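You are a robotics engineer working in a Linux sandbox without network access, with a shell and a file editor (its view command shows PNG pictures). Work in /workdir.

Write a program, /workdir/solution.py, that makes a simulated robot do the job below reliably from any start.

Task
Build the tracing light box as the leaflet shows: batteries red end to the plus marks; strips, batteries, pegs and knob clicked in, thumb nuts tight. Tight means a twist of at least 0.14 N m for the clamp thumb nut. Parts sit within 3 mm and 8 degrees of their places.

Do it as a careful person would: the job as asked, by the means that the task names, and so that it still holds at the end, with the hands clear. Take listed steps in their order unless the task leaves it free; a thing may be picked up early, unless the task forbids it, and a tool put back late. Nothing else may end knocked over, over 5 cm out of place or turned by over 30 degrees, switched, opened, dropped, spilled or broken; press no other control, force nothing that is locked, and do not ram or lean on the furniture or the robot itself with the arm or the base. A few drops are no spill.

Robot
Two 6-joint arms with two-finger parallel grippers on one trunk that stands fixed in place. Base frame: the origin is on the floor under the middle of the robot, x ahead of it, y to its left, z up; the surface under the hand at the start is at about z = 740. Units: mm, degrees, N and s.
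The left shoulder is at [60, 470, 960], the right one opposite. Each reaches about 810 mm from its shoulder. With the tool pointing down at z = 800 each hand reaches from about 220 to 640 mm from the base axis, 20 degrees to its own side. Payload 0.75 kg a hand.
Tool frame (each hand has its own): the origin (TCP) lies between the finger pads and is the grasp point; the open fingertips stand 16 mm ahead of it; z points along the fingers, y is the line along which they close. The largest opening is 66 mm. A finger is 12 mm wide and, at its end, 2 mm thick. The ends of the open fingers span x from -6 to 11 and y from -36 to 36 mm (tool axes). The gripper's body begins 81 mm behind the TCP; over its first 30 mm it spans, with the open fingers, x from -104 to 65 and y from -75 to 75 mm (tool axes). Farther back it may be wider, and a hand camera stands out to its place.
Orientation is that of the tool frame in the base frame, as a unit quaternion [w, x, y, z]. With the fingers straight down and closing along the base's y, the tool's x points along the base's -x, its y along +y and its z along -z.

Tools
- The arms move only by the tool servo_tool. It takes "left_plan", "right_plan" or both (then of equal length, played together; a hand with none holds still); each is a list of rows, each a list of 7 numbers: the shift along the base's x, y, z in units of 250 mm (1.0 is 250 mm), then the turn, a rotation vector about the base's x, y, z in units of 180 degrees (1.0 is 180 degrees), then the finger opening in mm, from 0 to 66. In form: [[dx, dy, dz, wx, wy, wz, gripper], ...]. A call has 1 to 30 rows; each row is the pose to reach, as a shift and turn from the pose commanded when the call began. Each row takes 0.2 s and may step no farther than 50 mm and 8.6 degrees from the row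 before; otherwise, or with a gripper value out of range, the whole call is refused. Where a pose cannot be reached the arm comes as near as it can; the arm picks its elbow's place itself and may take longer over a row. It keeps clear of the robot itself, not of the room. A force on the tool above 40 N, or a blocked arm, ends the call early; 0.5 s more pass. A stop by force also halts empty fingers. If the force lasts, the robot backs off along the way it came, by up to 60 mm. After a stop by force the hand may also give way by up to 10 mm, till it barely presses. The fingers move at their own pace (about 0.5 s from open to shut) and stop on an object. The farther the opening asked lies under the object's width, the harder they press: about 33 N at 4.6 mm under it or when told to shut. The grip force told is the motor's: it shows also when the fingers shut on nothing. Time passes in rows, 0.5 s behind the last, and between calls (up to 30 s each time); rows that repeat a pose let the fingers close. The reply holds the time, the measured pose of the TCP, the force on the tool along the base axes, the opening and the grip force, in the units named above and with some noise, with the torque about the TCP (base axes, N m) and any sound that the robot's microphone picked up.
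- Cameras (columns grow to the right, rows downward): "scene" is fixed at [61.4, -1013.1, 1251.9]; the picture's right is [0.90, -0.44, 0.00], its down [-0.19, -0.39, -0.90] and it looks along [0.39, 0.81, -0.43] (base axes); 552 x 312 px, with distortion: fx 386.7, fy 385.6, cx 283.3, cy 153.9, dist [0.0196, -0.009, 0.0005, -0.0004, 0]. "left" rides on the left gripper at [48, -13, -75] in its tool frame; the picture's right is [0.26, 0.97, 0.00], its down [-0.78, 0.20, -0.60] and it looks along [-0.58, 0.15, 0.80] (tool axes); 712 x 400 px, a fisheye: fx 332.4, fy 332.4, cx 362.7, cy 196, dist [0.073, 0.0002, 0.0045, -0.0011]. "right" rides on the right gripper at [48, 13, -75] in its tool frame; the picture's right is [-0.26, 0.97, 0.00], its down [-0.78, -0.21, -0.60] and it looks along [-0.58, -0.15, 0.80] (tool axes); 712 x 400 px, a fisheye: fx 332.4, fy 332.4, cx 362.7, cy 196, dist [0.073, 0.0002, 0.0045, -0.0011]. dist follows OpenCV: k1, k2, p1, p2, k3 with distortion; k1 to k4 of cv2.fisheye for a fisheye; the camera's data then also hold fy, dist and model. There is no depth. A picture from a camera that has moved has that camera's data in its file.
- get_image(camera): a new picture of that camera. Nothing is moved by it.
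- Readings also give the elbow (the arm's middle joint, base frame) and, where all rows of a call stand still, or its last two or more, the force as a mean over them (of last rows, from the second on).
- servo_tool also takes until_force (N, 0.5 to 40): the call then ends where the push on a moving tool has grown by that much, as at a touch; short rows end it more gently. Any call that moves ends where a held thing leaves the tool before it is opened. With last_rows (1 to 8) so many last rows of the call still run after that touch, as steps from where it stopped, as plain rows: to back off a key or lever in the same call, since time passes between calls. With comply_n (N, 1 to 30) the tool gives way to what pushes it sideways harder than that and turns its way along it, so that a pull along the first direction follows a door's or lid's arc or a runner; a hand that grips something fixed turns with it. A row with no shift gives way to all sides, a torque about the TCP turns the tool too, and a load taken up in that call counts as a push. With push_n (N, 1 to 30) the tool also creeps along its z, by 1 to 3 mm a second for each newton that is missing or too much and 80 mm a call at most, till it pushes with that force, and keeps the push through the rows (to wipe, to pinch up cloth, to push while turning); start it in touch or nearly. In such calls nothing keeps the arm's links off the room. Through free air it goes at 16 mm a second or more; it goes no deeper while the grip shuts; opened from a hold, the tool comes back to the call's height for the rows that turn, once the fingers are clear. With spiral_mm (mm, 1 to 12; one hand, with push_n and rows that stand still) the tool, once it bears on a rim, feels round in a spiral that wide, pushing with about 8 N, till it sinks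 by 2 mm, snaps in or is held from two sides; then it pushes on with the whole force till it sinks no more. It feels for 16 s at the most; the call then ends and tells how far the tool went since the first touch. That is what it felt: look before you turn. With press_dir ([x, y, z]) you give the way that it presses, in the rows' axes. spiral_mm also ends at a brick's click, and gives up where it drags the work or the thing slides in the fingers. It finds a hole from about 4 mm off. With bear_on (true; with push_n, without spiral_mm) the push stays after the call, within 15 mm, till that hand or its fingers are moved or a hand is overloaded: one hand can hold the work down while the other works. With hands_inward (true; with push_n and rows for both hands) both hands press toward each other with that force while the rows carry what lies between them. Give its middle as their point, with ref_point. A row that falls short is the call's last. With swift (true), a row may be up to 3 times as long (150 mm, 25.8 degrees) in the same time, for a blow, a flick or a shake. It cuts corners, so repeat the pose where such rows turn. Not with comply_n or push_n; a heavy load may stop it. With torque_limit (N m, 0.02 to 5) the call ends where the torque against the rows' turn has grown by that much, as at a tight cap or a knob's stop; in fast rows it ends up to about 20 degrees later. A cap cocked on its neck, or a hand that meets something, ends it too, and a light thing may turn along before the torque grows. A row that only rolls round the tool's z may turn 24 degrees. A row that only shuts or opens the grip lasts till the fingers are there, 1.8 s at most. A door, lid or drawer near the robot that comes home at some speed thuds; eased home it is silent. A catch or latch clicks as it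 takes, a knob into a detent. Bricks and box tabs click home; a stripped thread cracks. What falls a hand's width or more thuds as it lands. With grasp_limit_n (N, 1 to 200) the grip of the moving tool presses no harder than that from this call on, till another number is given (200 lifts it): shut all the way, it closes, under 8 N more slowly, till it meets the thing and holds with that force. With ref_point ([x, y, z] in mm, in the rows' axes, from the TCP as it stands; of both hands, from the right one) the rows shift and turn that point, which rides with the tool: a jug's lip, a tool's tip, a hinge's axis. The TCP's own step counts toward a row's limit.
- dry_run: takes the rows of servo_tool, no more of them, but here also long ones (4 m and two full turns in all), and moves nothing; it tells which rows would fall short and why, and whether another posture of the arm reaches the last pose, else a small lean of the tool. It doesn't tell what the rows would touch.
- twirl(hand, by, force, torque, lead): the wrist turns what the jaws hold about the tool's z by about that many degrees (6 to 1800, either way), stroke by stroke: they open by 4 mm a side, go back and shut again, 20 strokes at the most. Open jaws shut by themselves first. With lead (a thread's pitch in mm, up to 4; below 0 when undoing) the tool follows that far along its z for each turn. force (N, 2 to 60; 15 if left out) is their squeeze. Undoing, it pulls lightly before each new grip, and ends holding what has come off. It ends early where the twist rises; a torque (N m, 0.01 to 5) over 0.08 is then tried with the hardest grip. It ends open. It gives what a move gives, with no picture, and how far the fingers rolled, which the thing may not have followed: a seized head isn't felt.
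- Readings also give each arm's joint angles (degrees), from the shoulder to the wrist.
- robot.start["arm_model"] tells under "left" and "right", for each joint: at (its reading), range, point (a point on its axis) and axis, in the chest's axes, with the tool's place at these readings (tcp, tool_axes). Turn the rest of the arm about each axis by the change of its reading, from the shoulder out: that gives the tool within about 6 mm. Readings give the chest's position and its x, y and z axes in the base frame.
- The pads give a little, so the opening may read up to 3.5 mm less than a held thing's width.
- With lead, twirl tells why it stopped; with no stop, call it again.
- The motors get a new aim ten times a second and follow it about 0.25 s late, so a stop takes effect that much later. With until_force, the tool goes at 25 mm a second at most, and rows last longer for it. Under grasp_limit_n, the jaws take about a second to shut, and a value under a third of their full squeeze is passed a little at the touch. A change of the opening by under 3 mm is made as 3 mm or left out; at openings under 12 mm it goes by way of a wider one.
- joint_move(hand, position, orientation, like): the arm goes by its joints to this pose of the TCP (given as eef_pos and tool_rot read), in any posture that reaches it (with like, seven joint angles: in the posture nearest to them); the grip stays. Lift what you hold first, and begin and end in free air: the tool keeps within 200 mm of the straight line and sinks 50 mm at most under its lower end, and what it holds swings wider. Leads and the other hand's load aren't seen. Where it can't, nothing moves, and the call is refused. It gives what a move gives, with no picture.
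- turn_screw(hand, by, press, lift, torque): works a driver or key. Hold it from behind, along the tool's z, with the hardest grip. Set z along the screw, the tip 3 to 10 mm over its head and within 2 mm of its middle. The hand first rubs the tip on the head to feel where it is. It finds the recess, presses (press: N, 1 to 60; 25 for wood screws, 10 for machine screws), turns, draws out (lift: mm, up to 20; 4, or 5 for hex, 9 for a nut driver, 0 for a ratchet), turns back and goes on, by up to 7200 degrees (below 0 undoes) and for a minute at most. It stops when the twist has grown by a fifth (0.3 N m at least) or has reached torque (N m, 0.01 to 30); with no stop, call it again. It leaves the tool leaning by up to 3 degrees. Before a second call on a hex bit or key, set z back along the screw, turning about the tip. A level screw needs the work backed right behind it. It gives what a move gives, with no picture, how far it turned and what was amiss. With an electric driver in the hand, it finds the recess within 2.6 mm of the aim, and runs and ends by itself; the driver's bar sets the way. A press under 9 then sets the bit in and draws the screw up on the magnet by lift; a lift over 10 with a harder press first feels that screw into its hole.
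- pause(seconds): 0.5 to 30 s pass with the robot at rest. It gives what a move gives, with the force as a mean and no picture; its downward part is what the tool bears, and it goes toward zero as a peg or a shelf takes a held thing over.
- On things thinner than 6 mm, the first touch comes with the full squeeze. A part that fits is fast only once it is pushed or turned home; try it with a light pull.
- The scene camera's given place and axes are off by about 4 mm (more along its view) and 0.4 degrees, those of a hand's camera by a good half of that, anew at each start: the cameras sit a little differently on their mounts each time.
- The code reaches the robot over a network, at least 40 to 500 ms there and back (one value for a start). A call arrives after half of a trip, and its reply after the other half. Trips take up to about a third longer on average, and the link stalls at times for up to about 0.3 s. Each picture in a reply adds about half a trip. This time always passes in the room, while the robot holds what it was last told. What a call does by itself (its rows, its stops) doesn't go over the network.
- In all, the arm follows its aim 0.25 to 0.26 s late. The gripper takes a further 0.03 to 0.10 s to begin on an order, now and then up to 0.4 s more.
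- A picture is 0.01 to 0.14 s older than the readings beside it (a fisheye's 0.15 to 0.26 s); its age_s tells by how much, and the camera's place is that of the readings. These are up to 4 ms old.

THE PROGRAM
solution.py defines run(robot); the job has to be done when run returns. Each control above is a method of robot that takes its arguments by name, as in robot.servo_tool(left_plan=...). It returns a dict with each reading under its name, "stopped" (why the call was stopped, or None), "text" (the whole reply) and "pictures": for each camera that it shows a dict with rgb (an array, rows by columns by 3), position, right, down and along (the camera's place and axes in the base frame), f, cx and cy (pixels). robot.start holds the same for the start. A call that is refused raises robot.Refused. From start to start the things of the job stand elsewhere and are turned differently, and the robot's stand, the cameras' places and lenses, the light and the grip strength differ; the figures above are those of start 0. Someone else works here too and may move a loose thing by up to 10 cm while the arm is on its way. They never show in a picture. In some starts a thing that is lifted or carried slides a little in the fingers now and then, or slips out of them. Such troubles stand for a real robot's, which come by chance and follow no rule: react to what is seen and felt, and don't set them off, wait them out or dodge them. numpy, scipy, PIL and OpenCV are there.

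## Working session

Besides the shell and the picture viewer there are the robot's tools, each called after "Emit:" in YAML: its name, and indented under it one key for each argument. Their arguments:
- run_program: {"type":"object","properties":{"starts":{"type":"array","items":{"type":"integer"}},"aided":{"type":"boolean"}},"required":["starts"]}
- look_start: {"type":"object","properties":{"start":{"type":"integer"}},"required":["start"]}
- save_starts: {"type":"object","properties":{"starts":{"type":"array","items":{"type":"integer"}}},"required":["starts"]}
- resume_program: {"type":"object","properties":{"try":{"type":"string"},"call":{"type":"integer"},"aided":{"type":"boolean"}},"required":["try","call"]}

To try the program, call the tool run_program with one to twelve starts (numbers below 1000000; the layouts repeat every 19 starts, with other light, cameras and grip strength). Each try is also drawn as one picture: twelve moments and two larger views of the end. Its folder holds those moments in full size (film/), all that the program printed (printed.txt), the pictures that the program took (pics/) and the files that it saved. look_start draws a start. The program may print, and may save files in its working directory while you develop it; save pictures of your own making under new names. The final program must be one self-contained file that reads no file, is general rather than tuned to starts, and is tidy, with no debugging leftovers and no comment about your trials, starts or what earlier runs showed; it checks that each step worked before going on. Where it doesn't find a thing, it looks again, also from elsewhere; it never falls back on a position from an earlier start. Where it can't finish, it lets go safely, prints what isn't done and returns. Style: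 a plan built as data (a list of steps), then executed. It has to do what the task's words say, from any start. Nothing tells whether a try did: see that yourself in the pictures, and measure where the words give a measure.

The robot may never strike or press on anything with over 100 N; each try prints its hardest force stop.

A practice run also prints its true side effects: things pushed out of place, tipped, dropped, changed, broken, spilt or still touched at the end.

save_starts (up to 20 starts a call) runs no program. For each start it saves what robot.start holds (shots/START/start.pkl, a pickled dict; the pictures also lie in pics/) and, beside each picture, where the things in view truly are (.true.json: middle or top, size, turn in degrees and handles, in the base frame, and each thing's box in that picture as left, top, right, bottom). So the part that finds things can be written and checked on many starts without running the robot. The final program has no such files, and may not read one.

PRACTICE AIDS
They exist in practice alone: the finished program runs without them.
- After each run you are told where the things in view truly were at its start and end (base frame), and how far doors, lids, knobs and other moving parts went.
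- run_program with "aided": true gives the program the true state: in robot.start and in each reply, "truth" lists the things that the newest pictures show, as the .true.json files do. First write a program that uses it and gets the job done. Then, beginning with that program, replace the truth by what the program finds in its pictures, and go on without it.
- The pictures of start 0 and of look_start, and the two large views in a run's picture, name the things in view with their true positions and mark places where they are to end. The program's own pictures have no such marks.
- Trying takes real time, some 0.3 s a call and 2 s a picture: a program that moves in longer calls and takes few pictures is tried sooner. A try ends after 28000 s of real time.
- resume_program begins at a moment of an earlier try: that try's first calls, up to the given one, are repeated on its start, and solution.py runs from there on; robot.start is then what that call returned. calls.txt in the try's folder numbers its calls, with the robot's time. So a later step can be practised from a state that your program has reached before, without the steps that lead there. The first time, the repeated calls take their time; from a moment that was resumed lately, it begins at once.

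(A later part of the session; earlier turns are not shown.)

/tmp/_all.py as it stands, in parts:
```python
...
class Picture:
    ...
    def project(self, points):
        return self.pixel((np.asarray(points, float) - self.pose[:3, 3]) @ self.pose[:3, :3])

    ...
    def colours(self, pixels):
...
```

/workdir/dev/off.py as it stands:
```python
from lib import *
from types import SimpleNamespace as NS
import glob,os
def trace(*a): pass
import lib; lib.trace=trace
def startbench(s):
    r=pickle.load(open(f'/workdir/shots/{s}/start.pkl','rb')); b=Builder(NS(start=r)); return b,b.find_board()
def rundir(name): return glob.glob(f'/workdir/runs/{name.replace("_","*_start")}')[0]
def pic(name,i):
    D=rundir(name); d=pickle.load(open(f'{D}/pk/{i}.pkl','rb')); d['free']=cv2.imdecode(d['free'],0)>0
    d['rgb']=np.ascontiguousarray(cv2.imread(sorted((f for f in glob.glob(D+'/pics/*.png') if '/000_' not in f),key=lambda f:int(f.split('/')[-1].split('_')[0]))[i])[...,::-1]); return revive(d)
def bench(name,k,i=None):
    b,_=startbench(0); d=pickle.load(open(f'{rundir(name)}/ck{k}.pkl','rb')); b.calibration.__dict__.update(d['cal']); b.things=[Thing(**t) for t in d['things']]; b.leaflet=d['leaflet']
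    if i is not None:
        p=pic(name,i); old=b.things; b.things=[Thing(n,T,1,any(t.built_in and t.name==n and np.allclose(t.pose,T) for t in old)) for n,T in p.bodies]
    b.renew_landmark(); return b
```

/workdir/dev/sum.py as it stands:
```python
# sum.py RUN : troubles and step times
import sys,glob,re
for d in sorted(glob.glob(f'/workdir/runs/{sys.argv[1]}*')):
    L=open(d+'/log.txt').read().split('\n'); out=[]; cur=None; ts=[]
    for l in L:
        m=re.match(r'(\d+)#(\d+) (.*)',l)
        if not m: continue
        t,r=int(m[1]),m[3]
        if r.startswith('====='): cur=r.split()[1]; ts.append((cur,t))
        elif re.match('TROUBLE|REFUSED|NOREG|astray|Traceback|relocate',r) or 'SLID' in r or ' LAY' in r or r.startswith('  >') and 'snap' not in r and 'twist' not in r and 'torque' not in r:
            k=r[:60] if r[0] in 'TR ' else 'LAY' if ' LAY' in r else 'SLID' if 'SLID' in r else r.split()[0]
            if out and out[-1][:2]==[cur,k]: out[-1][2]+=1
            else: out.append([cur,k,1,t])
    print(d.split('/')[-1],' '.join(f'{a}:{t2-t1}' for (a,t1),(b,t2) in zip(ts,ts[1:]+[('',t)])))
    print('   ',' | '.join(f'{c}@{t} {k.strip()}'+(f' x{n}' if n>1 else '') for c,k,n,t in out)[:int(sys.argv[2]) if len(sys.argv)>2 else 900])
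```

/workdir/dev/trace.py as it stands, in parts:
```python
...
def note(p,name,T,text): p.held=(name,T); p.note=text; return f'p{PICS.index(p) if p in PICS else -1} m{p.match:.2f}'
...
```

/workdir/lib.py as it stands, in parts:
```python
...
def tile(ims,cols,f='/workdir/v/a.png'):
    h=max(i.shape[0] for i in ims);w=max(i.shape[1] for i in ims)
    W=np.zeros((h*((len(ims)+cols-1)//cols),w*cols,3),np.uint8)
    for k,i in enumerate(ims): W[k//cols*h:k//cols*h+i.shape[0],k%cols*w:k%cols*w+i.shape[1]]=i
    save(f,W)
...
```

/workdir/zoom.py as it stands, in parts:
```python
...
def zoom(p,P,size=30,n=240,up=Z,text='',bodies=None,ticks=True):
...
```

Emit:
run_program:
  starts: [41,44,46,47,49]

```text
start 41: the program ran to its end; ended at 2552 s after 1022 calls; force stops 0; side effects: none; picture: runs/025_start41/film.png
truly, at the start (base frame, mm): diffuser panel middle [541.0, 341.0, 765.0], turned -179.0 degrees; peg bar middle [385.0, 315.0, 761.0], turned -90.0 degrees; scale bar middle [325.0, 315.0, 761.0], turned -90.0 degrees; battery middle [518.0, -275.0, 756.0], turned -108.0 degrees; battery middle [401.0, -115.0, 756.0], turned -166.0 degrees; battery middle [370.0, -164.0, 756.0], turned 38.0 degrees; battery middle [326.0, -23.0, 756.0], turned -37.0 degrees; led strip middle [456.0, -292.0, 755.0], turned -27.0 degrees; led strip middle [498.0, -383.0, 746.0], turned -105.0 degrees; led strip middle [530.0, -170.0, 755.0], turned -111.0 degrees; led strip middle [361.0, -325.0, 754.0], turned 110.0 degrees; led strip middle [578.0, -294.0, 755.0], turned 22.0 degrees; clamp thumb nut middle [291.0, 188.0, 755.0], turned 153.0 degrees; clamp thumb nut middle [379.0, 152.0, 755.0], turned 22.0 degrees; clamp thumb nut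 middle [623.0, 146.0, 750.0], turned -81.0 degrees; clamp thumb nut middle [377.0, 5.0, 755.0], turned -90.0 degrees
truly, at the end (base frame, mm): diffuser panel middle [499.0, 93.0, 787.0], turned 89.0 degrees; peg bar middle [567.0, 91.0, 786.0], turned -91.0 degrees; scale bar middle [429.0, 95.0, 786.0], turned -91.0 degrees; battery middle [530.0, -43.0, 770.0], turned -91.0 degrees; battery middle [560.0, -44.0, 770.0], turned -91.0 degrees; battery middle [470.0, -42.0, 770.0], turned -92.0 degrees; battery middle [500.0, -43.0, 770.0], turned -91.0 degrees; clamp thumb nut middle [428.0, 16.0, 796.0], turned -113.0 degrees; clamp thumb nut middle [570.0, 169.0, 796.0], turned 130.0 degrees; clamp thumb nut middle [432.0, 172.0, 796.0], turned -151.0 degrees; clamp thumb nut middle [566.0, 13.0, 796.0], turned 0.0 degrees; flat peg middle [568.0, 132.0, 793.0], turned -92.0 degrees; round peg middle [567.0, 91.0, 793.0], turned 130.0 degrees; flat peg middle [567.0, 51.0, 793.0], turned 88.0 degrees; dimmer knob middle [437.0, -41.0, 773.0], turned 19.0 degrees
done

start 44: the program ran to its end; ended at 2202 s after 940 calls; force stops 0; side effects: none; picture: runs/025_start44/film.png
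truly, at the start (base frame, mm): diffuser panel middle [535.0, 394.0, 762.0], turned -20.0 degrees; peg bar middle [385.0, 315.0, 761.0], turned -90.0 degrees; scale bar middle [325.0, 315.0, 761.0], turned -90.0 degrees; battery middle [560.0, -343.0, 751.0], turned 102.0 degrees; battery middle [348.0, -49.0, 756.0], turned -110.0 degrees; battery middle [483.0, -196.0, 756.0], turned 110.0 degrees; battery middle [423.0, -383.0, 747.0], turned 146.0 degrees; led strip middle [555.0, -147.0, 755.0], turned -157.0 degrees; led strip middle [341.0, -332.0, 753.0], turned -130.0 degrees; led strip middle [447.0, -334.0, 746.0], turned 96.0 degrees; led strip middle [530.0, -255.0, 755.0], turned -90.0 degrees; led strip middle [439.0, -168.0, 755.0], turned 175.0 degrees; clamp thumb nut middle [595.0, 225.0, 755.0], turned -122.0 degrees; clamp thumb nut middle [294.0, 196.0, 755.0], turned 148.0 degrees; clamp thumb nut middle [535.0, 225.0, 755.0], turned -150.0 degrees; clamp thumb nut middle [384.0, 50.0, 755.0], turned 83.0 degrees
truly, at the end (base frame, mm): diffuser panel middle [508.0, 90.0, 787.0], turned 89.0 degrees; peg bar middle [577.0, 89.0, 786.0], turned -91.0 degrees; scale bar middle [439.0, 91.0, 786.0], turned -91.0 degrees; battery middle [540.0, -46.0, 770.0], turned -91.0 degrees; battery middle [570.0, -47.0, 770.0], turned -91.0 degrees; battery middle [480.0, -45.0, 770.0], turned -91.0 degrees; battery middle [510.0, -45.0, 770.0], turned -91.0 degrees; clamp thumb nut middle [576.0, 10.0, 796.0], turned -8.0 degrees; clamp thumb nut middle [441.0, 169.0, 796.0], turned -107.0 degrees; clamp thumb nut middle [579.0, 166.0, 796.0], turned -48.0 degrees; clamp thumb nut middle [438.0, 13.0, 796.0], turned -170.0 degrees; flat peg middle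 [576.0, 49.0, 793.0], turned 89.0 degrees; round peg middle [577.0, 89.0, 793.0], turned 45.0 degrees; flat peg middle [577.0, 129.0, 793.0], turned 88.0 degrees; dimmer knob middle [447.0, -44.0, 773.0], turned 27.0 degrees; yellow t-shirt middle [719.0, -483.0, 774.0], its own corners (two of the hem, then the upper outer ends) [[788.0, -483.0, 742.0], [731.0, -483.0, 741.0], [691.0, -389.0, 741.0], [778.0, -565.0, 745.0]], the middle of its top edge [628.0, -477.0, 741.0], 21% lying open
done

start 46: the program ran to its end; ended at 2240 s after 937 calls; force stops 0; side effects: none; picture: runs/025_start46/film.png
truly, at the start (base frame, mm): diffuser panel middle [565.0, 265.0, 765.0], turned -90.0 degrees; peg bar middle [435.0, 265.0, 761.0], turned -90.0 degrees; scale bar middle [375.0, 265.0, 761.0], turned -90.0 degrees; battery middle [411.0, -227.0, 756.0], turned -91.0 degrees; battery middle [364.0, -332.0, 756.0], turned 151.0 degrees; battery middle [377.0, -96.0, 756.0], turned 79.0 degrees; battery middle [642.0, -421.0, 747.0], turned -125.0 degrees; led strip middle [679.0, -219.0, 746.0], turned 5.0 degrees; led strip middle [583.0, -270.0, 755.0], turned 11.0 degrees; led strip middle [506.0, -316.0, 755.0], turned -13.0 degrees; led strip middle [573.0, -441.0, 746.0], turned -21.0 degrees; led strip middle [650.0, -327.0, 755.0], turned 33.0 degrees; clamp thumb nut middle [447.0, 113.0, 755.0], turned 147.0 degrees; clamp thumb nut middle [397.0, 101.0, 755.0], turned 136.0 degrees; clamp thumb nut middle [404.0, 32.0, 755.0], turned -95.0 degrees; clamp thumb nut middle [340.0, -15.0, 755.0], turned 107.0 degrees
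truly, at the end (base frame, mm): diffuser panel middle [553.0, 41.0, 787.0], turned -88.0 degrees; peg bar middle [621.0, 44.0, 786.0], turned -88.0 degrees; scale bar middle [484.0, 38.0, 786.0], turned -88.0 degrees; battery middle [592.0, -93.0, 770.0], turned -87.0 degrees; battery middle [532.0, -95.0, 770.0], turned -88.0 degrees; battery middle [622.0, -91.0, 770.0], turned -88.0 degrees; battery middle [562.0, -94.0, 770.0], turned -88.0 degrees; clamp thumb nut middle [619.0, 122.0, 796.0], turned -120.0 degrees; clamp thumb nut middle [487.0, -39.0, 796.0], turned -171.0 degrees; clamp thumb nut middle [625.0, -34.0, 796.0], turned 0.0 degrees; clamp thumb nut middle [481.0, 116.0, 796.0], turned 163.0 degrees; flat peg middle [620.0, 85.0, 794.0], turned 92.0 degrees; round peg middle [621.0, 44.0, 793.0], turned 159.0 degrees; flat peg middle [623.0, 5.0, 792.0], turned 91.0 degrees
done

start 47: the program ran to its end; ended at 2007 s after 870 calls; force stops 0; side effects: none; picture: runs/025_start47/film.png
truly, at the start (base frame, mm): diffuser panel middle [527.0, 386.0, 765.0], turned -93.0 degrees; peg bar middle [385.0, 365.0, 761.0], turned -90.0 degrees; scale bar middle [325.0, 365.0, 761.0], turned -90.0 degrees; battery middle [401.0, -336.0, 747.0], turned -71.0 degrees; battery middle [377.0, -88.0, 756.0], turned 45.0 degrees; battery middle [386.0, -235.0, 756.0], turned -172.0 degrees; battery middle [448.0, -331.0, 747.0], turned -115.0 degrees; led strip middle [530.0, -85.0, 755.0], turned -90.0 degrees; led strip middle [530.0, -125.0, 755.0], turned -90.0 degrees; led strip middle [530.0, -165.0, 755.0], turned -90.0 degrees; led strip middle [629.0, -228.0, 746.0], turned -100.0 degrees; led strip middle [551.0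, -287.0, 753.0], turned 20.0 degrees; clamp thumb nut middle [378.0, 229.0, 755.0], turned -130.0 degrees; clamp thumb nut middle [359.0, 176.0, 755.0], turned -67.0 degrees; clamp thumb nut middle [358.0, 111.0, 755.0], turned -172.0 degrees; clamp thumb nut middle [291.0, -83.0, 755.0], turned 72.0 degrees
truly, at the end (base frame, mm): diffuser panel middle [495.0, 142.0, 787.0], turned -89.0 degrees; peg bar middle [564.0, 144.0, 786.0], turned -89.0 degrees; scale bar middle [426.0, 140.0, 786.0], turned -89.0 degrees; battery middle [563.0, 8.0, 770.0], turned -88.0 degrees; battery middle [473.0, 6.0, 770.0], turned -89.0 degrees; battery middle [503.0, 7.0, 770.0], turned -88.0 degrees; battery middle [533.0, 8.0, 770.0], turned -88.0 degrees; clamp thumb nut middle [563.0, 221.0, 796.0], turned -25.0 degrees; clamp thumb nut middle [428.0, 62.0, 796.0], turned 26.0 degrees; clamp thumb nut middle [425.0, 218.0, 796.0], turned -58.0 degrees; clamp thumb nut middle [566.0, 65.0, 796.0], turned -138.0 degrees; flat peg middle [563.0, 184.0, 793.0], turned 92.0 degrees; round peg middle [564.0, 144.0, 793.0], turned 42.0 degrees; flat peg middle [565.0, 104.0, 793.0], turned 91.0 degrees; dimmer knob middle [440.0, 5.0, 773.0], turned 42.0 degrees; light box project board middle [437.0, 101.0, 749.0], turned -89.0 degrees
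done

start 49: the program ran to its end; ended at 2834 s after 1080 calls; force stops 0; side effects: none; picture: runs/025_start49/film.png
truly, at the start (base frame, mm): diffuser panel middle [586.0, 401.0, 762.0], turned 49.0 degrees; peg bar middle [435.0, 315.0, 761.0], turned -90.0 degrees; scale bar middle [375.0, 315.0, 761.0], turned -90.0 degrees; battery middle [382.0, -49.0, 756.0], turned -145.0 degrees; battery middle [382.0, -366.0, 747.0], turned -58.0 degrees; battery middle [600.0, -106.0, 756.0], turned -5.0 degrees; battery middle [484.0, -361.0, 747.0], turned -1.0 degrees; led strip middle [580.0, -135.0, 755.0], turned -90.0 degrees; led strip middle [580.0, -175.0, 755.0], turned -90.0 degrees; led strip middle [433.0, -57.0, 755.0], turned -170.0 degrees; led strip middle [580.0, -255.0, 755.0], turned -90.0 degrees; led strip middle [430.0, -180.0, 755.0], turned 176.0 degrees; clamp thumb nut middle [410.0, 182.0, 755.0], turned 91.0 degrees; clamp thumb nut middle [427.0, 115.0, 755.0], turned -90.0 degrees; clamp thumb nut middle [339.0, 78.0, 755.0], turned 120.0 degrees; clamp thumb nut middle [385.0, 3.0, 755.0], turned -180.0 degrees
truly, at the end (base frame, mm): diffuser panel middle [559.0, 94.0, 787.0], turned 91.0 degrees; peg bar middle [628.0, 95.0, 786.0], turned -89.0 degrees; scale bar middle [490.0, 93.0, 786.0], turned -89.0 degrees; battery middle [625.0, -40.0, 770.0], turned -89.0 degrees; battery middle [595.0, -40.0, 770.0], turned -89.0 degrees; battery middle [565.0, -41.0, 770.0], turned -89.0 degrees; clamp thumb nut middle [491.0, 15.0, 796.0], turned -175.0 degrees; clamp thumb nut middle [629.0, 17.0, 796.0], turned -61.0 degrees; clamp thumb nut middle [627.0, 173.0, 796.0], turned -141.0 degrees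; clamp thumb nut middle [489.0, 171.0, 796.0], turned -61.0 degrees; flat peg middle [629.0, 55.0, 792.0], turned 91.0 degrees; round peg middle [628.0, 95.0, 793.0], turned -41.0 degrees; flat peg middle [628.0, 135.0, 793.0], turned 91.0 degrees
done
```

```bash
cd /workdir && python dev/sum.py 025 1500
```

```text
025_start41 0:47 1:110 2:43 3:51 4:47 5:50 6:82 7:84 8:85 9:93 10:176 11:38 12:64 13:32 14:252 15:201 16:199 17:224 18:99 19:151 20:322 21:57 22:40 23:0
    3@205 relocate | 6@348 LAY | 6@408 SLID | 7@430 LAY | 7@492 SLID | 8@514 LAY | 9@599 LAY | 9@659 SLID | 10@692 LAY x5 | 10@770 relocate | 10@770 LAY | 12@944 astray | 15@1282 astray | 16@1484 astray | 17@1654 LAY | 18@1878 LAY | 19@1977 LAY | 19@2023 relocate x3 | 20@2128 LAY | 20@2141 TROUBLE the fingers missed the flat peg | 20@2158 LAY | 20@2180 TROUBLE the fingers missed the flat peg | 20@2197 LAY | 20@2210 TROUBLE the fingers missed the flat peg | 20@2221 relocate | 20@2235 NOREG x2 | 20@2331 LAY
025_start44 0:43 1:153 2:42 3:48 4:52 5:57 6:70 7:78 8:85 9:110 10:133 11:47 12:32 13:40 14:202 15:168 16:177 17:171 18:124 19:79 20:186 21:57 22:43 23:0
    1@154 NOREG x2 | 3@246 NOREG | 4@293 relocate | 5@347 relocate | 6@395 LAY | 7@465 LAY | 8@543 LAY | 9@628 LAY x2 | 9@721 SLID | 10@738 LAY | 10@796 SLID | 10@812 astray x2 | 10@838 SLID | 11@901 SLID | 18@1708 LAY | 19@1832 LAY | 20@1911 LAY | 20@1916 relocate x4 | 20@1942 TROUBLE the flat peg is not where it was | 20@1949 NOREG x2 | 20@1991 LAY | 21@2097 LAY
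025_start46 0:43 1:105 2:57 3:51 4:46 5:49 6:73 7:86 8:84 9:85 10:104 11:37 12:35 13:31 14:244 15:189 16:197 17:187 18:55 19:173 20:210 21:41 22:53 23:0
    0@10 NOREG | 2@154 relocate | 3@215 relocate | 6@351 LAY | 7@424 LAY | 8@510 LAY | 9@594 LAY | 10@679 LAY x2 | 16@1480 > stopped in row 16 (right hand): the held thing left the | 16@1499 > stopped in row 10 (right hand): the held thing left the | 19@1758 LAY | 19@1780 TROUBLE the fingers missed the flat peg | 19@1787 LAY | 19@1827 relocate x2 | 20@1931 LAY | 20@1944 TROUBLE the fingers missed the flat peg | 20@1951 LAY | 20@1961 TROUBLE the fingers missed the flat peg | 20@1974 NOREG x2 | 20@2017 LAY | 20@2032 TROUBLE the fingers missed the flat peg | 20@2040 LAY | 20@2065 SLID
025_start47 0:43 1:148 2:47 3:50 4:36 5:49 6:73 7:88 8:80 9:103 10:76 11:31 12:34 13:30 14:188 15:174 16:179 17:183 18:90 19:50 20:150 21:70 22:31 23:0
    1@149 NOREG x2 | 3@244 relocate | 6@373 LAY | 7@446 LAY | 8@534 LAY | 9@614 LAY | 10@717 LAY | 11@798 NOREG | 18@1612 LAY x2 | 20@1752 LAY | 20@1765 > stopped in row 2 (left hand): the held thing left the to | 20@1767 TROUBLE the fingers missed the flat peg | 20@1782 LAY | 20@1865 SLID
025_start49 0:50 1:187 2:57 3:52 4:51 5:61 6:54 7:98 8:87 9:89 10:86 11:100 12:42 13:37 14:232 15:192 16:190 17:194 18:46 19:296 20:511 21:56 22:61 23:0
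    1@187 NOREG x2 | 2@244 relocate | 7@512 LAY | 8@610 LAY | 9@697 LAY | 10@786 LAY | 11@879 relocate | 11@883 NOREG | 11@897 SLID | 11@921 astray x2 | 14@1268 > stopped in row 4 (left hand): the held thing left the to | 19@1912 relocate x4 | 19@1943 TROUBLE the flat peg is not where it was | 19@1943 LAY | 19@1982 relocate x4 | 19@2012 TROUBLE the flat peg is not where it was | 19@2022 NOREG x2 | 19@2086 relocate x3 | 20@2206 NOREG x2 | 20@2320 relocate x4 | 20@2352 TROUBLE the flat peg is not where it was | 20@2361 NOREG x2 | 20@2475 relocate x4 | 20@2506 TROUBLE the flat peg is not where it was | 20@2515 NOREG x2 | 21@2722 NOREG x2
```

View /workdir/runs/025_start49/film.png

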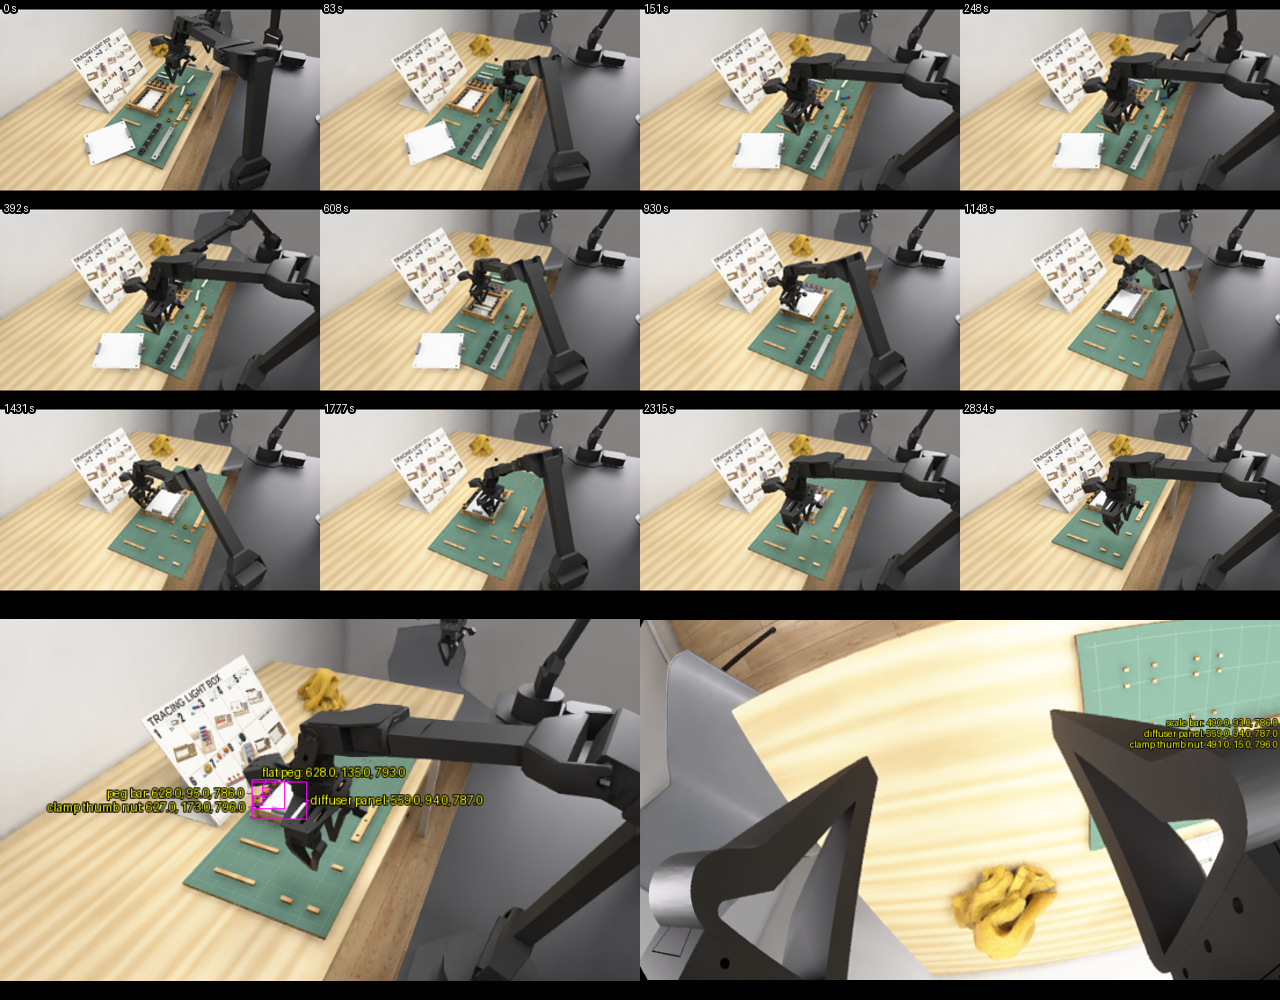

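```bash
cd /workdir && for r in 41 46 47; do echo "--- $r"; ./lg 025_$r 19 20 | grep -vE "push|feel|heard|inspect" | cut -c1-150; done
```

```text
--- 41
1977#775 ===== 19 click in flat peg 1
1977#775 move flat peg [149. -6.2 -3.7] t180 w1.14 left c17.2 tilt35/15 w18.0 j31/25 tip[-0.3 0. -0.4] LAY[-72. 303.] t90 lean40 on9
1989#778 refit flat peg [151.1 -7.9 -2.9] t179 w1.33 p166 m0.57
1996#781 miss [-0.5 0.8 -1.3]
2005#785 held 0.60 [0. -0.1 -0.1 0. 1.3 -0. ] p167 m0.70 o 17.0
2017#792 refit flat peg [-73.3 300.5 3.3] t90 w1.31 p168 m0.75
2017#792 move flat peg [-73.3 300.5 3.3] t90 w1.31 left c9.9 tilt45/45 w18.0 j31/31 tip[1.4 0. 1.4]
2023#794 refit flat peg [-73.3 300.5 3.3] t90 w0.40 AMB p169 m0.75
2023#794 relocate flat peg [-73.3 300.5 3.3] t90 w0.40 AMB p169 m0.75 False
2028#796 refit flat peg [-73.3 300.5 3.3] t90 w0.55 p170 m0.73
2028#796 relocate flat peg [-73.3 300.5 3.3] t90 w0.55 p170 m0.73 False
2038#799 refit flat peg [-73.3 300.5 3.3] t90 w0.67 p171 m0.61
2038#799 relocate flat peg [-73.7 300. 4.2] t90 w0.67 p171 m0.61 True
2038#799 refit flat peg [-73.7 300. 4.2] t90 w0.67 p171 m0.61
2052#802 refit flat peg [-73.7 300.1 4.2] t90 w0.76 p172 m0.71
2063#805 miss [0.4 0.5 -0.8]
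2075#810 held 0.58 [-0.6 0.1 1.6 -0.1 -3.6 0.1] p173 m0.66 o 17.0
2086#814 held 0.53 [-0.7 0. 0.9 0. -3.6 -0. ] p174 m0.62 o 17.0
2128#835 ===== 20 click in flat peg 2
2128#835 move flat peg [-175.1 89. 3.9] t90 w1.07 left c16.8 tilt30/12 w6.0 j19/13 tip[-1.7 0. -10.5] LAY[-152. 215.] t90 lean18 on9
2134#837 refit flat peg [-174.8 88.8 3.8] t90 w1.10 p178 m0.72
2139#839 miss [0.6 -0.2 0.6]
2141#841 TROUBLE the fingers missed the flat peg
2152#848 refit flat peg [-174.1 90.1 3.5] t91 w1.00 p179 m0.70
2158#850 refit flat peg [-174.4 90.3 4. ] t91 w1.19 p180 m0.64
2158#850 move flat peg [-174.4 90.3 4. ] t91 w1.19 left c16.8 tilt29/12 w6.0 j19/13 tip[1.7 0. -10.5] LAY[-152. 215.] t90 lean18 on9
2164#852 refit flat peg [-174.4 90.3 3.8] t90 w0.83 p181 m0.72
2168#854 refit flat peg [-174.4 90.4 3.8] t90 w1.07 p182 m0.64
2178#857 miss [0.2 0.1 0.1]
2180#859 TROUBLE the fingers missed the flat peg
2191#866 refit flat peg [-174.4 90.3 3.5] t90 w1.00 p183 m0.71
2197#868 refit flat peg [-174.6 90.4 3.9] t90 w1.17 p184 m0.64
2197#868 move flat peg [-174.6 90.4 3.9] t90 w1.17 left c17.0 tilt10/8 w6.0 j24/13 tip[1. 0. -9.3] LAY[-72. 303.] t90 lean18 on9
2202#870 refit flat peg [-174.5 90.3 3.6] t90 w1.02 p185 m0.69
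2207#872 miss [0.1 -0.4 -0.6]
2210#874 TROUBLE the fingers missed the flat peg
2221#881 refit flat peg [-174.5 90.3 3.6] t90 w0.62 AMB p186 m0.70
2221#881 relocate flat peg [-193.5 88.5 3.7] t90 w0.62 AMB p186 m0.70 True
2221#881 refit flat peg [-193.5 88.6 3.6] t90 w0.88 p186 m0.70
2227#883 refit flat peg [-193.5 88.7 4. ] t91 w1.04 p187 m0.60
2235#885 NOREG p188 0.00
2277#906 NOREG p198 0.00
2282#910 stock missing [{'flat peg': 1}] weak ['knob [146.6 -191.1 -1.6] t1 w0.90']
2331#932 stock missing [] weak ['knob [146.6 -191.1 -1.6] t1 w0.90', 'flat peg [-193.6 88.6 4.1] t91 w0.88']
2331#932 move flat peg [-193.6 88.6 4.1] t91 w0.88 left c17.7 tilt11/10 w18.0 j40/31 tip[-2. 0. 0.3] LAY[-72. 303.] t90 lean0 on9
2345#935 refit flat peg [-193.1 88.4 3.2] t90 w1.33 p211 m0.62
2350#937 miss [-0.4 0.8 -0.3]
2359#941 held 0.14 [-0.9 0.1 -0.9 0. -2.4 -0.2] p212 m0.63 o 20.1
2369#947 refit flat peg [-72.7 302.1 3. ] t90 w1.26 p213 m0.60
2369#947 move flat peg [-72.7 302.1 3. ] t90 w1.26 left c10.2 tilt40/50 w18.0 j31/31 tip[1.5 0. 1.3]
2374#949 refit flat peg [-72.4 302.2 3.6] t90 w0.93 p214 m0.59
2384#952 refit flat peg [-72.7 302.7 4.1] t90 w1.12 p215 m0.69
2399#956 miss [0.5 0.2 -0.7]
2412#961 held 0.52 [0.5 -0.1 -1. -0. 0.2 -0.3] p216 m0.61 o 17.0
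2434#967 held 0.71 [-0.3 -0. -0.4 -0. -5.6 0. ] p217 m0.64 o 17.0
--- 46
1758#706 ===== 19 click in flat peg 1
1758#706 move flat peg [-208.8 19.4 4.2] t90 w1.00 left c17.0 tilt1/18 w6.0 j24/13 tip[-2.5 0. -9.5] LAY[-72. 303.] t90 lean18 on9
1771#709 refit flat peg [-208.2 19.8 3.6] t89 w1.16 p147 m0.58
1777#712 miss [-0.3 -1.1 0.7]
1780#714 TROUBLE the fingers missed the flat peg
1787#719 move flat peg [-220.9 48.3 5.3] t93 w0.96 left c11.4 tilt7/10 w18.0 j31/31 tip[1. 0. 0.2] LAY[-72. 303.] t90 lean0 on9
1790#721 refit flat peg [-220.1 48.2 3.8] t90 w1.33 p148 m0.65
1795#723 miss [0.6 1.3 0. ]
1808#728 held 0.49 [0. 0.1 -0.7 0. -2. 0.1] p149 m0.74 o 16.9
1817#734 refit flat peg [-72.1 301.3 3.5] t91 w1.27 p150 m0.78
1817#734 move flat peg [-72.1 301.3 3.5] t91 w1.27 left c9.7 tilt46/45 w18.0 j31/31 tip[1.4 0. 1.4]
1827#737 refit flat peg [-72.1 301.3 3.5] t91 w0.49 p151 m0.76
1827#737 relocate flat peg [-72.1 301.3 3.5] t91 w0.49 p151 m0.76 False
1832#739 refit flat peg [-72.1 301.3 3.5] t91 w0.63 p152 m0.73
1832#739 relocate flat peg [-72.1 301.3 3.5] t91 w0.63 p152 m0.73 False
1841#742 refit flat peg [-71.9 301.5 4.1] t90 w0.73 p153 m0.57
1853#745 refit flat peg [-71.9 301.5 4.2] t90 w0.92 p154 m0.76
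1864#748 miss [-0.2 -0.1 0.1]
1875#753 held 0.55 [0. 0.1 2.1 -0.1 -4.1 0.2] p155 m0.62 o 16.9
1890#758 held 0.57 [-0.6 -0. 0.5 -0. -0.7 0. ] p156 m0.64 o 16.9
1931#779 ===== 20 click in flat peg 2
1931#779 move flat peg [-208.2 19.8 3.6] t89 w1.16 left c19.0 tilt1/18 w6.0 j24/13 tip[-1. 0. -9.5] LAY[-72. 303.] t90 lean18 on10
1938#781 refit flat peg [-208. 19.4 3.1] t88 w1.22 p160 m0.59
1942#783 miss [0.4 -1.3 1. ]
1944#785 TROUBLE the fingers missed the flat peg
1951#790 move flat peg [-208. 19.4 3.1] t88 w1.22 left c19.0 tilt2/18 w6.0 j24/13 tip[1. 0. -9.5] LAY[-72. 303.] t90 lean18 on10
1954#792 refit flat peg [-208.3 19.9 3.3] t89 w1.23 p161 m0.60
1959#794 miss [1.2 -0.7 0.1]
1961#796 TROUBLE the fingers missed the flat peg
1974#803 NOREG p162 0.00
2012#824 NOREG p172 0.00
2017#828 stock missing [] weak ['flat peg [-205.6 21. 4. ] t92 w0.93']
2017#828 move flat peg [-205.6 21. 4. ] t92 w0.93 right c18.8 tilt4/13 w6.0 j24/13 tip[-2.5 0. -9.3] LAY[-152. -129.] t90 lean18 on10
2024#830 refit flat peg [-205.3 20.8 3.1] t91 w1.15 p175 m0.66
2029#832 miss [0.8 -0.4 0.2]
2032#834 TROUBLE the fingers missed the flat peg
2040#839 move flat peg [-205.3 20.8 3.1] t91 w1.15 left c19.1 tilt1/18 w6.0 j24/13 tip[-1. 0. -9.5] LAY[-72. 303.] t90 lean18 on10
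2052#842 refit flat peg [-206. 22.2 3. ] t90 w1.21 p176 m0.65
2058#845 miss [1.3 0.1 -0.3]
2065#849 held 0.52 [-2.6 0. -3.1 0. -0.9 -0.1] SLID p177 m0.72 o 4.6
2077#856 refit flat peg [-71.9 299.7 3.8] t90 w1.31 p178 m0.79
2077#856 move flat peg [-71.9 299.7 3.8] t90 w1.31 left c10.6 tilt45/45 w18.0 j31/31 tip[1.4 0. 1.4]
2081#858 refit flat peg [-72. 299.7 3.8] t90 w0.70 p179 m0.75
2085#860 refit flat peg [-71.9 299.8 4. ] t90 w1.02 p180 m0.78
2094#863 miss [0.4 -0.5 0.3]
2105#868 held 0.56 [-0.4 -0.1 1.5 0. -4.1 0. ] p181 m0.68 o 16.9
2123#874 held 0.50 [-0.3 0.2 0.6 0. 1.1 -0.1] p182 m0.60 o 16.9
--- 47
1702#720 ===== 19 click in flat peg 1
1702#720 move flat peg [0.4 125.8 3.5] t90 w0.95 left c10.0 tilt40/50 w18.0 j31/31 tip[-1.5 0. 1.3]
1706#722 refit flat peg [1.3 124.6 3.4] t90 w1.36 p153 m0.58
1711#724 miss [0.5 0.7 0.7]
1722#729 held 0.69 [-0.1 -0. -0.6 0. 0.2 0.2] p154 m0.65 o 16.6
1738#734 held 0.68 [0.4 0.1 -1.1 -0. -2.7 -0.1] p155 m0.61 o 16.6
1752#742 ===== 20 click in flat peg 2
1752#742 move flat peg [37. 112.2 3.7] t90 w1.23 left c17.6 tilt20/2 w6.0 j24/13 tip[-0.9 0. -9.2] LAY[-72. 303.] t90 lean18 on9
1759#744 refit flat peg [39.4 111.2 3.4] t91 w1.32 p157 m0.62
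1764#746 miss [-0.5 -1.1 -0.1]
1765#747 > stopped in row 2 (left hand): the held thing left the tool; the commanded pose is now the measured one
1767#749 TROUBLE the fingers missed the flat peg
1777#756 refit flat peg [47.3 108.5 3.6] t90 w0.86 AMB p158 m0.69
1782#758 refit flat peg [49.5 104.6 3.5] t90 w1.21 p159 m0.73
1782#758 move flat peg [49.5 104.6 3.5] t90 w1.21 left c12.6 tilt15/15 w18.0 j25/31 tip[1. 0. 0.3] LAY[-104. 215.] t90 lean0 on9
1787#760 refit flat peg [49. 105.1 3.1] t91 w1.22 p160 m0.73
1791#762 miss [0.6 -0.6 0.7]
1804#767 held 0.42 [0.8 0.2 -0.6 0. -0.3 -0.4] p161 m0.76 o 16.6
1812#773 refit flat peg [-104.5 214.6 3.5] t91 w1.30 p162 m0.77
1812#773 move flat peg [-104.5 214.6 3.5] t91 w1.30 left c9.8 tilt46/45 w18.0 j31/31 tip[1.4 0. 1.4]
1822#776 refit flat peg [-104.7 214.5 3.4] t90 w0.87 p163 m0.76
1825#778 refit flat peg [-104.5 214.7 4.1] t89 w1.04 p164 m0.77
1833#781 miss [1.5 0.8 -0.3]
1844#786 held 0.49 [0.9 0.1 1.9 -0.1 -4.4 0.1] p165 m0.74 o 16.6
1865#792 held 0.57 [-0.6 0.1 0.7 0.2 9.7 0.1] SLID p166 m0.64 o 16.6
```

```bash
cd /workdir && for r in 44 49; do echo "--- $r"; ./lg 025_$r 19 20 | grep -vE "push|feel|heard|inspect" | cut -c1-150; done
```

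```text
--- 44
1832#766 ===== 19 click in flat peg 1
1832#766 move flat peg [-9.5 153.9 4. ] t90 w1.09 left c13.8 tilt15/15 w18.0 j25/31 tip[1.9 0. -0.5] LAY[-72. 303.] t90 lean0 on9
1838#768 refit flat peg [-8.7 153.5 3.6] t90 w1.35 p166 m0.78
1842#770 miss [-0.1 0.3 -0.7]
1848#774 held 0.53 [-0.8 0. 0.4 0. 2. -0.1] p167 m0.77 o 17.0
1858#780 refit flat peg [-72.9 303.3 3.4] t91 w1.32 p168 m0.81
1858#780 move flat peg [-72.9 303.3 3.4] t91 w1.32 left c9.8 tilt46/45 w18.0 j31/31 tip[1.4 0. 1.4]
1863#782 refit flat peg [-73.5 302.8 3.4] t89 w1.10 p169 m0.77
1868#784 miss [1.3 -0.2 -0.3]
1877#788 held 0.59 [-0.1 0.2 0.3 0.1 -3.2 -0.3] p170 m0.66 o 17.0
1893#793 held 0.47 [-0.6 -0. 0.5 0. -5. -0. ] p171 m0.65 o 17.0
1911#802 ===== 20 click in flat peg 2
1911#802 move flat peg [-161.7 42.3 4.2] t90 w0.98 left c19.9 tilt20/20 w18.0 j38/31 tip[0.5 0. 0.2] LAY[-72. 303.] t90 lean0 on9
1916#804 refit flat peg [-161.7 42.3 4.2] t90 w0.43 p173 m0.77
1916#804 relocate flat peg [-161.7 42.3 4.2] t90 w0.43 p173 m0.77 False
1920#806 refit flat peg [-161.7 42.3 4.2] t90 w0.38 p174 m0.68
1920#806 relocate flat peg [-161.7 42.3 4.2] t90 w0.38 p174 m0.68 False
1930#809 refit flat peg [-161.7 42.3 4.2] t90 w0.44 p175 m0.70
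1930#809 relocate flat peg [-161.7 42.3 4.2] t90 w0.44 p175 m0.70 False
1942#812 refit flat peg [-161.7 42.3 4.2] t90 w0.59 p176 m0.70
1942#812 relocate flat peg [-161.7 42.3 4.2] t90 w0.59 p176 m0.70 False
1942#812 TROUBLE the flat peg is not where it was
1949#814 NOREG p177 0.00
1986#835 NOREG p187 0.00
1991#839 stock missing [] weak []
1991#839 move flat peg [-161.6 41.8 3.5] t90 w0.98 left c19.9 tilt20/20 w18.0 j38/31 tip[0.5 0. 0.2] LAY[-72. 303.] t90 lean0 on9
2003#842 refit flat peg [-161.5 42.3 4.6] t91 w1.15 p190 m0.77
2009#845 miss [-0.4 0.2 -0.2]
2017#849 held 0.08 [-0.3 -0. -0.3 -0. 0.9 0. ] p191 m0.79 o 19.8
2027#855 refit flat peg [-72.5 302.1 3.9] t90 w1.32 p192 m0.81
2027#855 move flat peg [-72.5 302.1 3.9] t90 w1.32 left c9.5 tilt45/45 w18.0 j31/31 tip[1.4 0. 1.4]
2032#857 refit flat peg [-72.8 302.2 3.4] t90 w1.14 p193 m0.79
2036#859 miss [0.5 -0.2 -0.4]
2048#864 held 0.64 [-0.1 0.3 0.9 -0. -3.3 0.1] p194 m0.76 o 17.0
2060#869 held 0.53 [-0.4 0.1 0.2 -0.1 -1.7 0. ] p195 m0.73 o 17.0
--- 49
1905#708 ===== 19 click in flat peg 1
1905#708 move flat peg [-179.5 98.2 3.8] t90 w0.97 left c9.7 tilt45/45 w18.0 j31/31 tip[-1.4 0. 1.4]
1912#710 refit flat peg [-179.5 98.2 3.8] t90 w0.65 p153 m0.77
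1912#710 relocate flat peg [-179.5 98.2 3.8] t90 w0.65 p153 m0.77 False
1919#712 refit flat peg [-179.5 98.2 3.8] t90 w0.58 p154 m0.71
1919#712 relocate flat peg [-179.5 98.2 3.8] t90 w0.58 p154 m0.71 False
1929#715 refit flat peg [-179.5 98.2 3.8] t90 w0.53 p155 m0.68
1929#715 relocate flat peg [-179.5 98.2 3.8] t90 w0.53 p155 m0.68 False
1943#718 refit flat peg [-179.5 98.2 3.8] t90 w0.65 p156 m0.76
1943#718 relocate flat peg [-179.3 98.5 3.8] t90 w0.65 p156 m0.76 True
1943#718 refit flat peg [-179.3 98.5 3.8] t90 w0.65 p156 m0.76
1943#718 TROUBLE the flat peg is not where it was
1943#718 move flat peg [-213.3 45.9 4.3] t90 w0.86 left c10.3 tilt0/0 w18.0 j31/31 tip[-1. 0. -0.] LAY[-72. 303.] t90 lean0 on9
1954#720 refit flat peg [-212.8 46.2 3.2] t90 w1.31 p157 m0.66
1959#722 miss [0.8 -0.3 0.2]
1967#726 held 0.52 [-0.4 -0. 0.8 0. -1.6 -0.2] p158 m0.76 o 17.0
1977#732 refit flat peg [-72. 302.5 3.2] t90 w1.30 p159 m0.80
1977#732 move flat peg [-72. 302.5 3.2] t90 w1.30 left c9.8 tilt45/45 w18.0 j31/31 tip[1.4 0. 1.4]
1982#734 refit flat peg [-72. 302.5 3.2] t90 w0.39 AMB p160 m0.78
1982#734 relocate flat peg [-72. 302.5 3.2] t90 w0.39 AMB p160 m0.78 False
1988#736 refit flat peg [-72. 302.5 3.2] t90 w0.49 p161 m0.76
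1988#736 relocate flat peg [-72. 302.5 3.2] t90 w0.49 p161 m0.76 False
1998#739 refit flat peg [-72. 302.5 3.2] t90 w0.57 p162 m0.67
1998#739 relocate flat peg [-72. 302.5 3.2] t90 w0.57 p162 m0.67 False
2012#742 refit flat peg [-72. 302.5 3.2] t90 w0.69 p163 m0.77
2012#742 relocate flat peg [-72. 302.5 3.2] t90 w0.69 p163 m0.77 False
2012#742 TROUBLE the flat peg is not where it was
2022#745 NOREG p164 0.00
2066#766 NOREG p174 0.00
2073#770 stock missing [{'flat peg': 1}] weak ['flat peg [-72.1 302.4 3.8] t90 w0.64']
2073#770 move flat peg [-72.1 302.4 3.8] t90 w0.64 left c8.7 tilt50/40 w18.0 j31/31 tip[1.3 0. 1.5]
2086#773 refit flat peg [-72.1 302.4 3.8] t90 w0.47 p177 m0.79
2086#773 relocate flat peg [-72.1 302.4 3.8] t90 w0.47 p177 m0.79 False
2091#775 refit flat peg [-72.1 302.4 3.8] t90 w0.60 p178 m0.75
2091#775 relocate flat peg [-72.1 302.4 3.8] t90 w0.60 p178 m0.75 False
2102#778 refit flat peg [-72.1 302.4 3.8] t90 w0.67 p179 m0.68
2102#778 relocate flat peg [-72.2 302.1 3.8] t90 w0.67 p179 m0.68 True
2102#778 refit flat peg [-72.2 302.1 3.8] t90 w0.67 p179 m0.68
2116#781 refit flat peg [-72.2 302.1 3.9] t90 w0.75 p180 m0.76
2128#784 miss [1.1 -0.1 -0.1]
2138#788 held 0.63 [-0.2 0.3 1.6 -0.1 -1.9 0.2] p181 m0.70 o 16.6
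2155#793 held 0.47 [-0.9 0.2 0.4 -0. -2.3 0.2] p182 m0.74 o 16.6
2201#814 ===== 20 click in flat peg 2
2206#816 NOREG p186 0.00
2250#837 NOREG p196 0.00
2257#841 stock missing [{'flat peg': 1}] weak []
2307#863 stock missing [] weak ['flat peg [-179.2 98.3 3.5] t90 w0.69']
2307#863 move flat peg [-179.2 98.3 3.5] t90 w0.69 left c9.3 tilt45/45 w18.0 j31/31 tip[1.4 0. 1.4]
2320#866 refit flat peg [-179.2 98.3 3.5] t90 w0.62 p209 m0.76
2320#866 relocate flat peg [-179.2 98.3 3.5] t90 w0.62 p209 m0.76 False
2327#868 refit flat peg [-179.2 98.3 3.5] t90 w0.57 p210 m0.71
2327#868 relocate flat peg [-179.2 98.3 3.5] t90 w0.57 p210 m0.71 False
2338#871 refit flat peg [-179.2 98.3 3.5] t90 w0.51 p211 m0.70
2338#871 relocate flat peg [-179.2 98.3 3.5] t90 w0.51 p211 m0.70 False
2352#874 refit flat peg [-179.2 98.3 3.5] t90 w0.62 p212 m0.76
2352#874 relocate flat peg [-179.2 98.3 3.5] t90 w0.62 p212 m0.76 False
2352#874 TROUBLE the flat peg is not where it was
2361#876 NOREG p213 0.00
2405#897 NOREG p223 0.00
2411#901 stock missing [{'flat peg': 1}] weak []
2462#923 stock missing [] weak ['flat peg [-179.2 98.4 3.6] t90 w0.80']
2462#923 move flat peg [-179.2 98.4 3.6] t90 w0.80 left c9.4 tilt45/45 w18.0 j31/31 tip[-1.4 0. 1.4]
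2475#926 refit flat peg [-179.2 98.4 3.6] t90 w0.64 p236 m0.77
2475#926 relocate flat peg [-179.2 98.4 3.6] t90 w0.64 p236 m0.77 False
2482#928 refit flat peg [-179.2 98.4 3.6] t90 w0.56 p237 m0.72
2482#928 relocate flat peg [-179.2 98.4 3.6] t90 w0.56 p237 m0.72 False
2492#931 refit flat peg [-179.2 98.4 3.6] t90 w0.51 p238 m0.69
2492#931 relocate flat peg [-179.2 98.4 3.6] t90 w0.51 p238 m0.69 False
2506#934 refit flat peg [-179.2 98.4 3.6] t90 w0.62 p239 m0.75
2506#934 relocate flat peg [-179.2 98.4 3.6] t90 w0.62 p239 m0.75 False
2506#934 TROUBLE the flat peg is not where it was
2515#936 NOREG p240 0.00
2559#957 NOREG p250 0.00
2565#961 stock missing [{'flat peg': 1}] weak []
2616#983 stock missing [] weak ['flat peg [-179.3 98.3 3.6] t90 w0.78']
2616#983 move flat peg [-179.3 98.3 3.6] t90 w0.78 left c9.3 tilt45/45 w18.0 j31/31 tip[1.4 0. 1.4]
2629#986 refit flat peg [-179.4 98.8 3.4] t90 w1.10 p263 m0.77
2634#988 miss [-0.2 0. -1.7]
2647#993 held 0.57 [-0.4 0.3 1. -0.1 -2.3 0.2] p264 m0.78 o 16.6
2657#997 held 0.55 [-0.9 0.1 0.7 0. -5.4 -0.1] p265 m0.75 o 16.6
2669#1001 held 0.60 [-1.5 0.1 0. 0. -7.7 -0. ] p266 m0.70 o 16.6
```

```bash
cd /workdir && cat > /tmp/t5.py <<'E'
from off import *
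from zoom import *
ims=[]
for run,ids in (('025_49',(153,154,156,159,160,161,162,163)),('025_44',(173,174,175,176,168,169)),('025_46',(151,152)),('025_41',(178,181,185,186,187,211)),('025_46',(147,160))):
  for i in ids:
    p=pic(run,i); n,T=p.held
    im=zoom(p,T[:3,3],56,190,ticks=False,bodies=[])
    px=p.project(T[:3,3]); c=p.colours(px[None])[0].round().astype(int)
    cv2.putText(im,f'{run} p{i} {p.note[-4:]}',(3,12),0,.4,(0,255,255),1); cv2.putText(im,f'{c}',(3,184),0,.45,(0,0,255),1); ims.append(im)
tile(ims,8)
E
./py /tmp/t5.py
```

```text
(no output)
```

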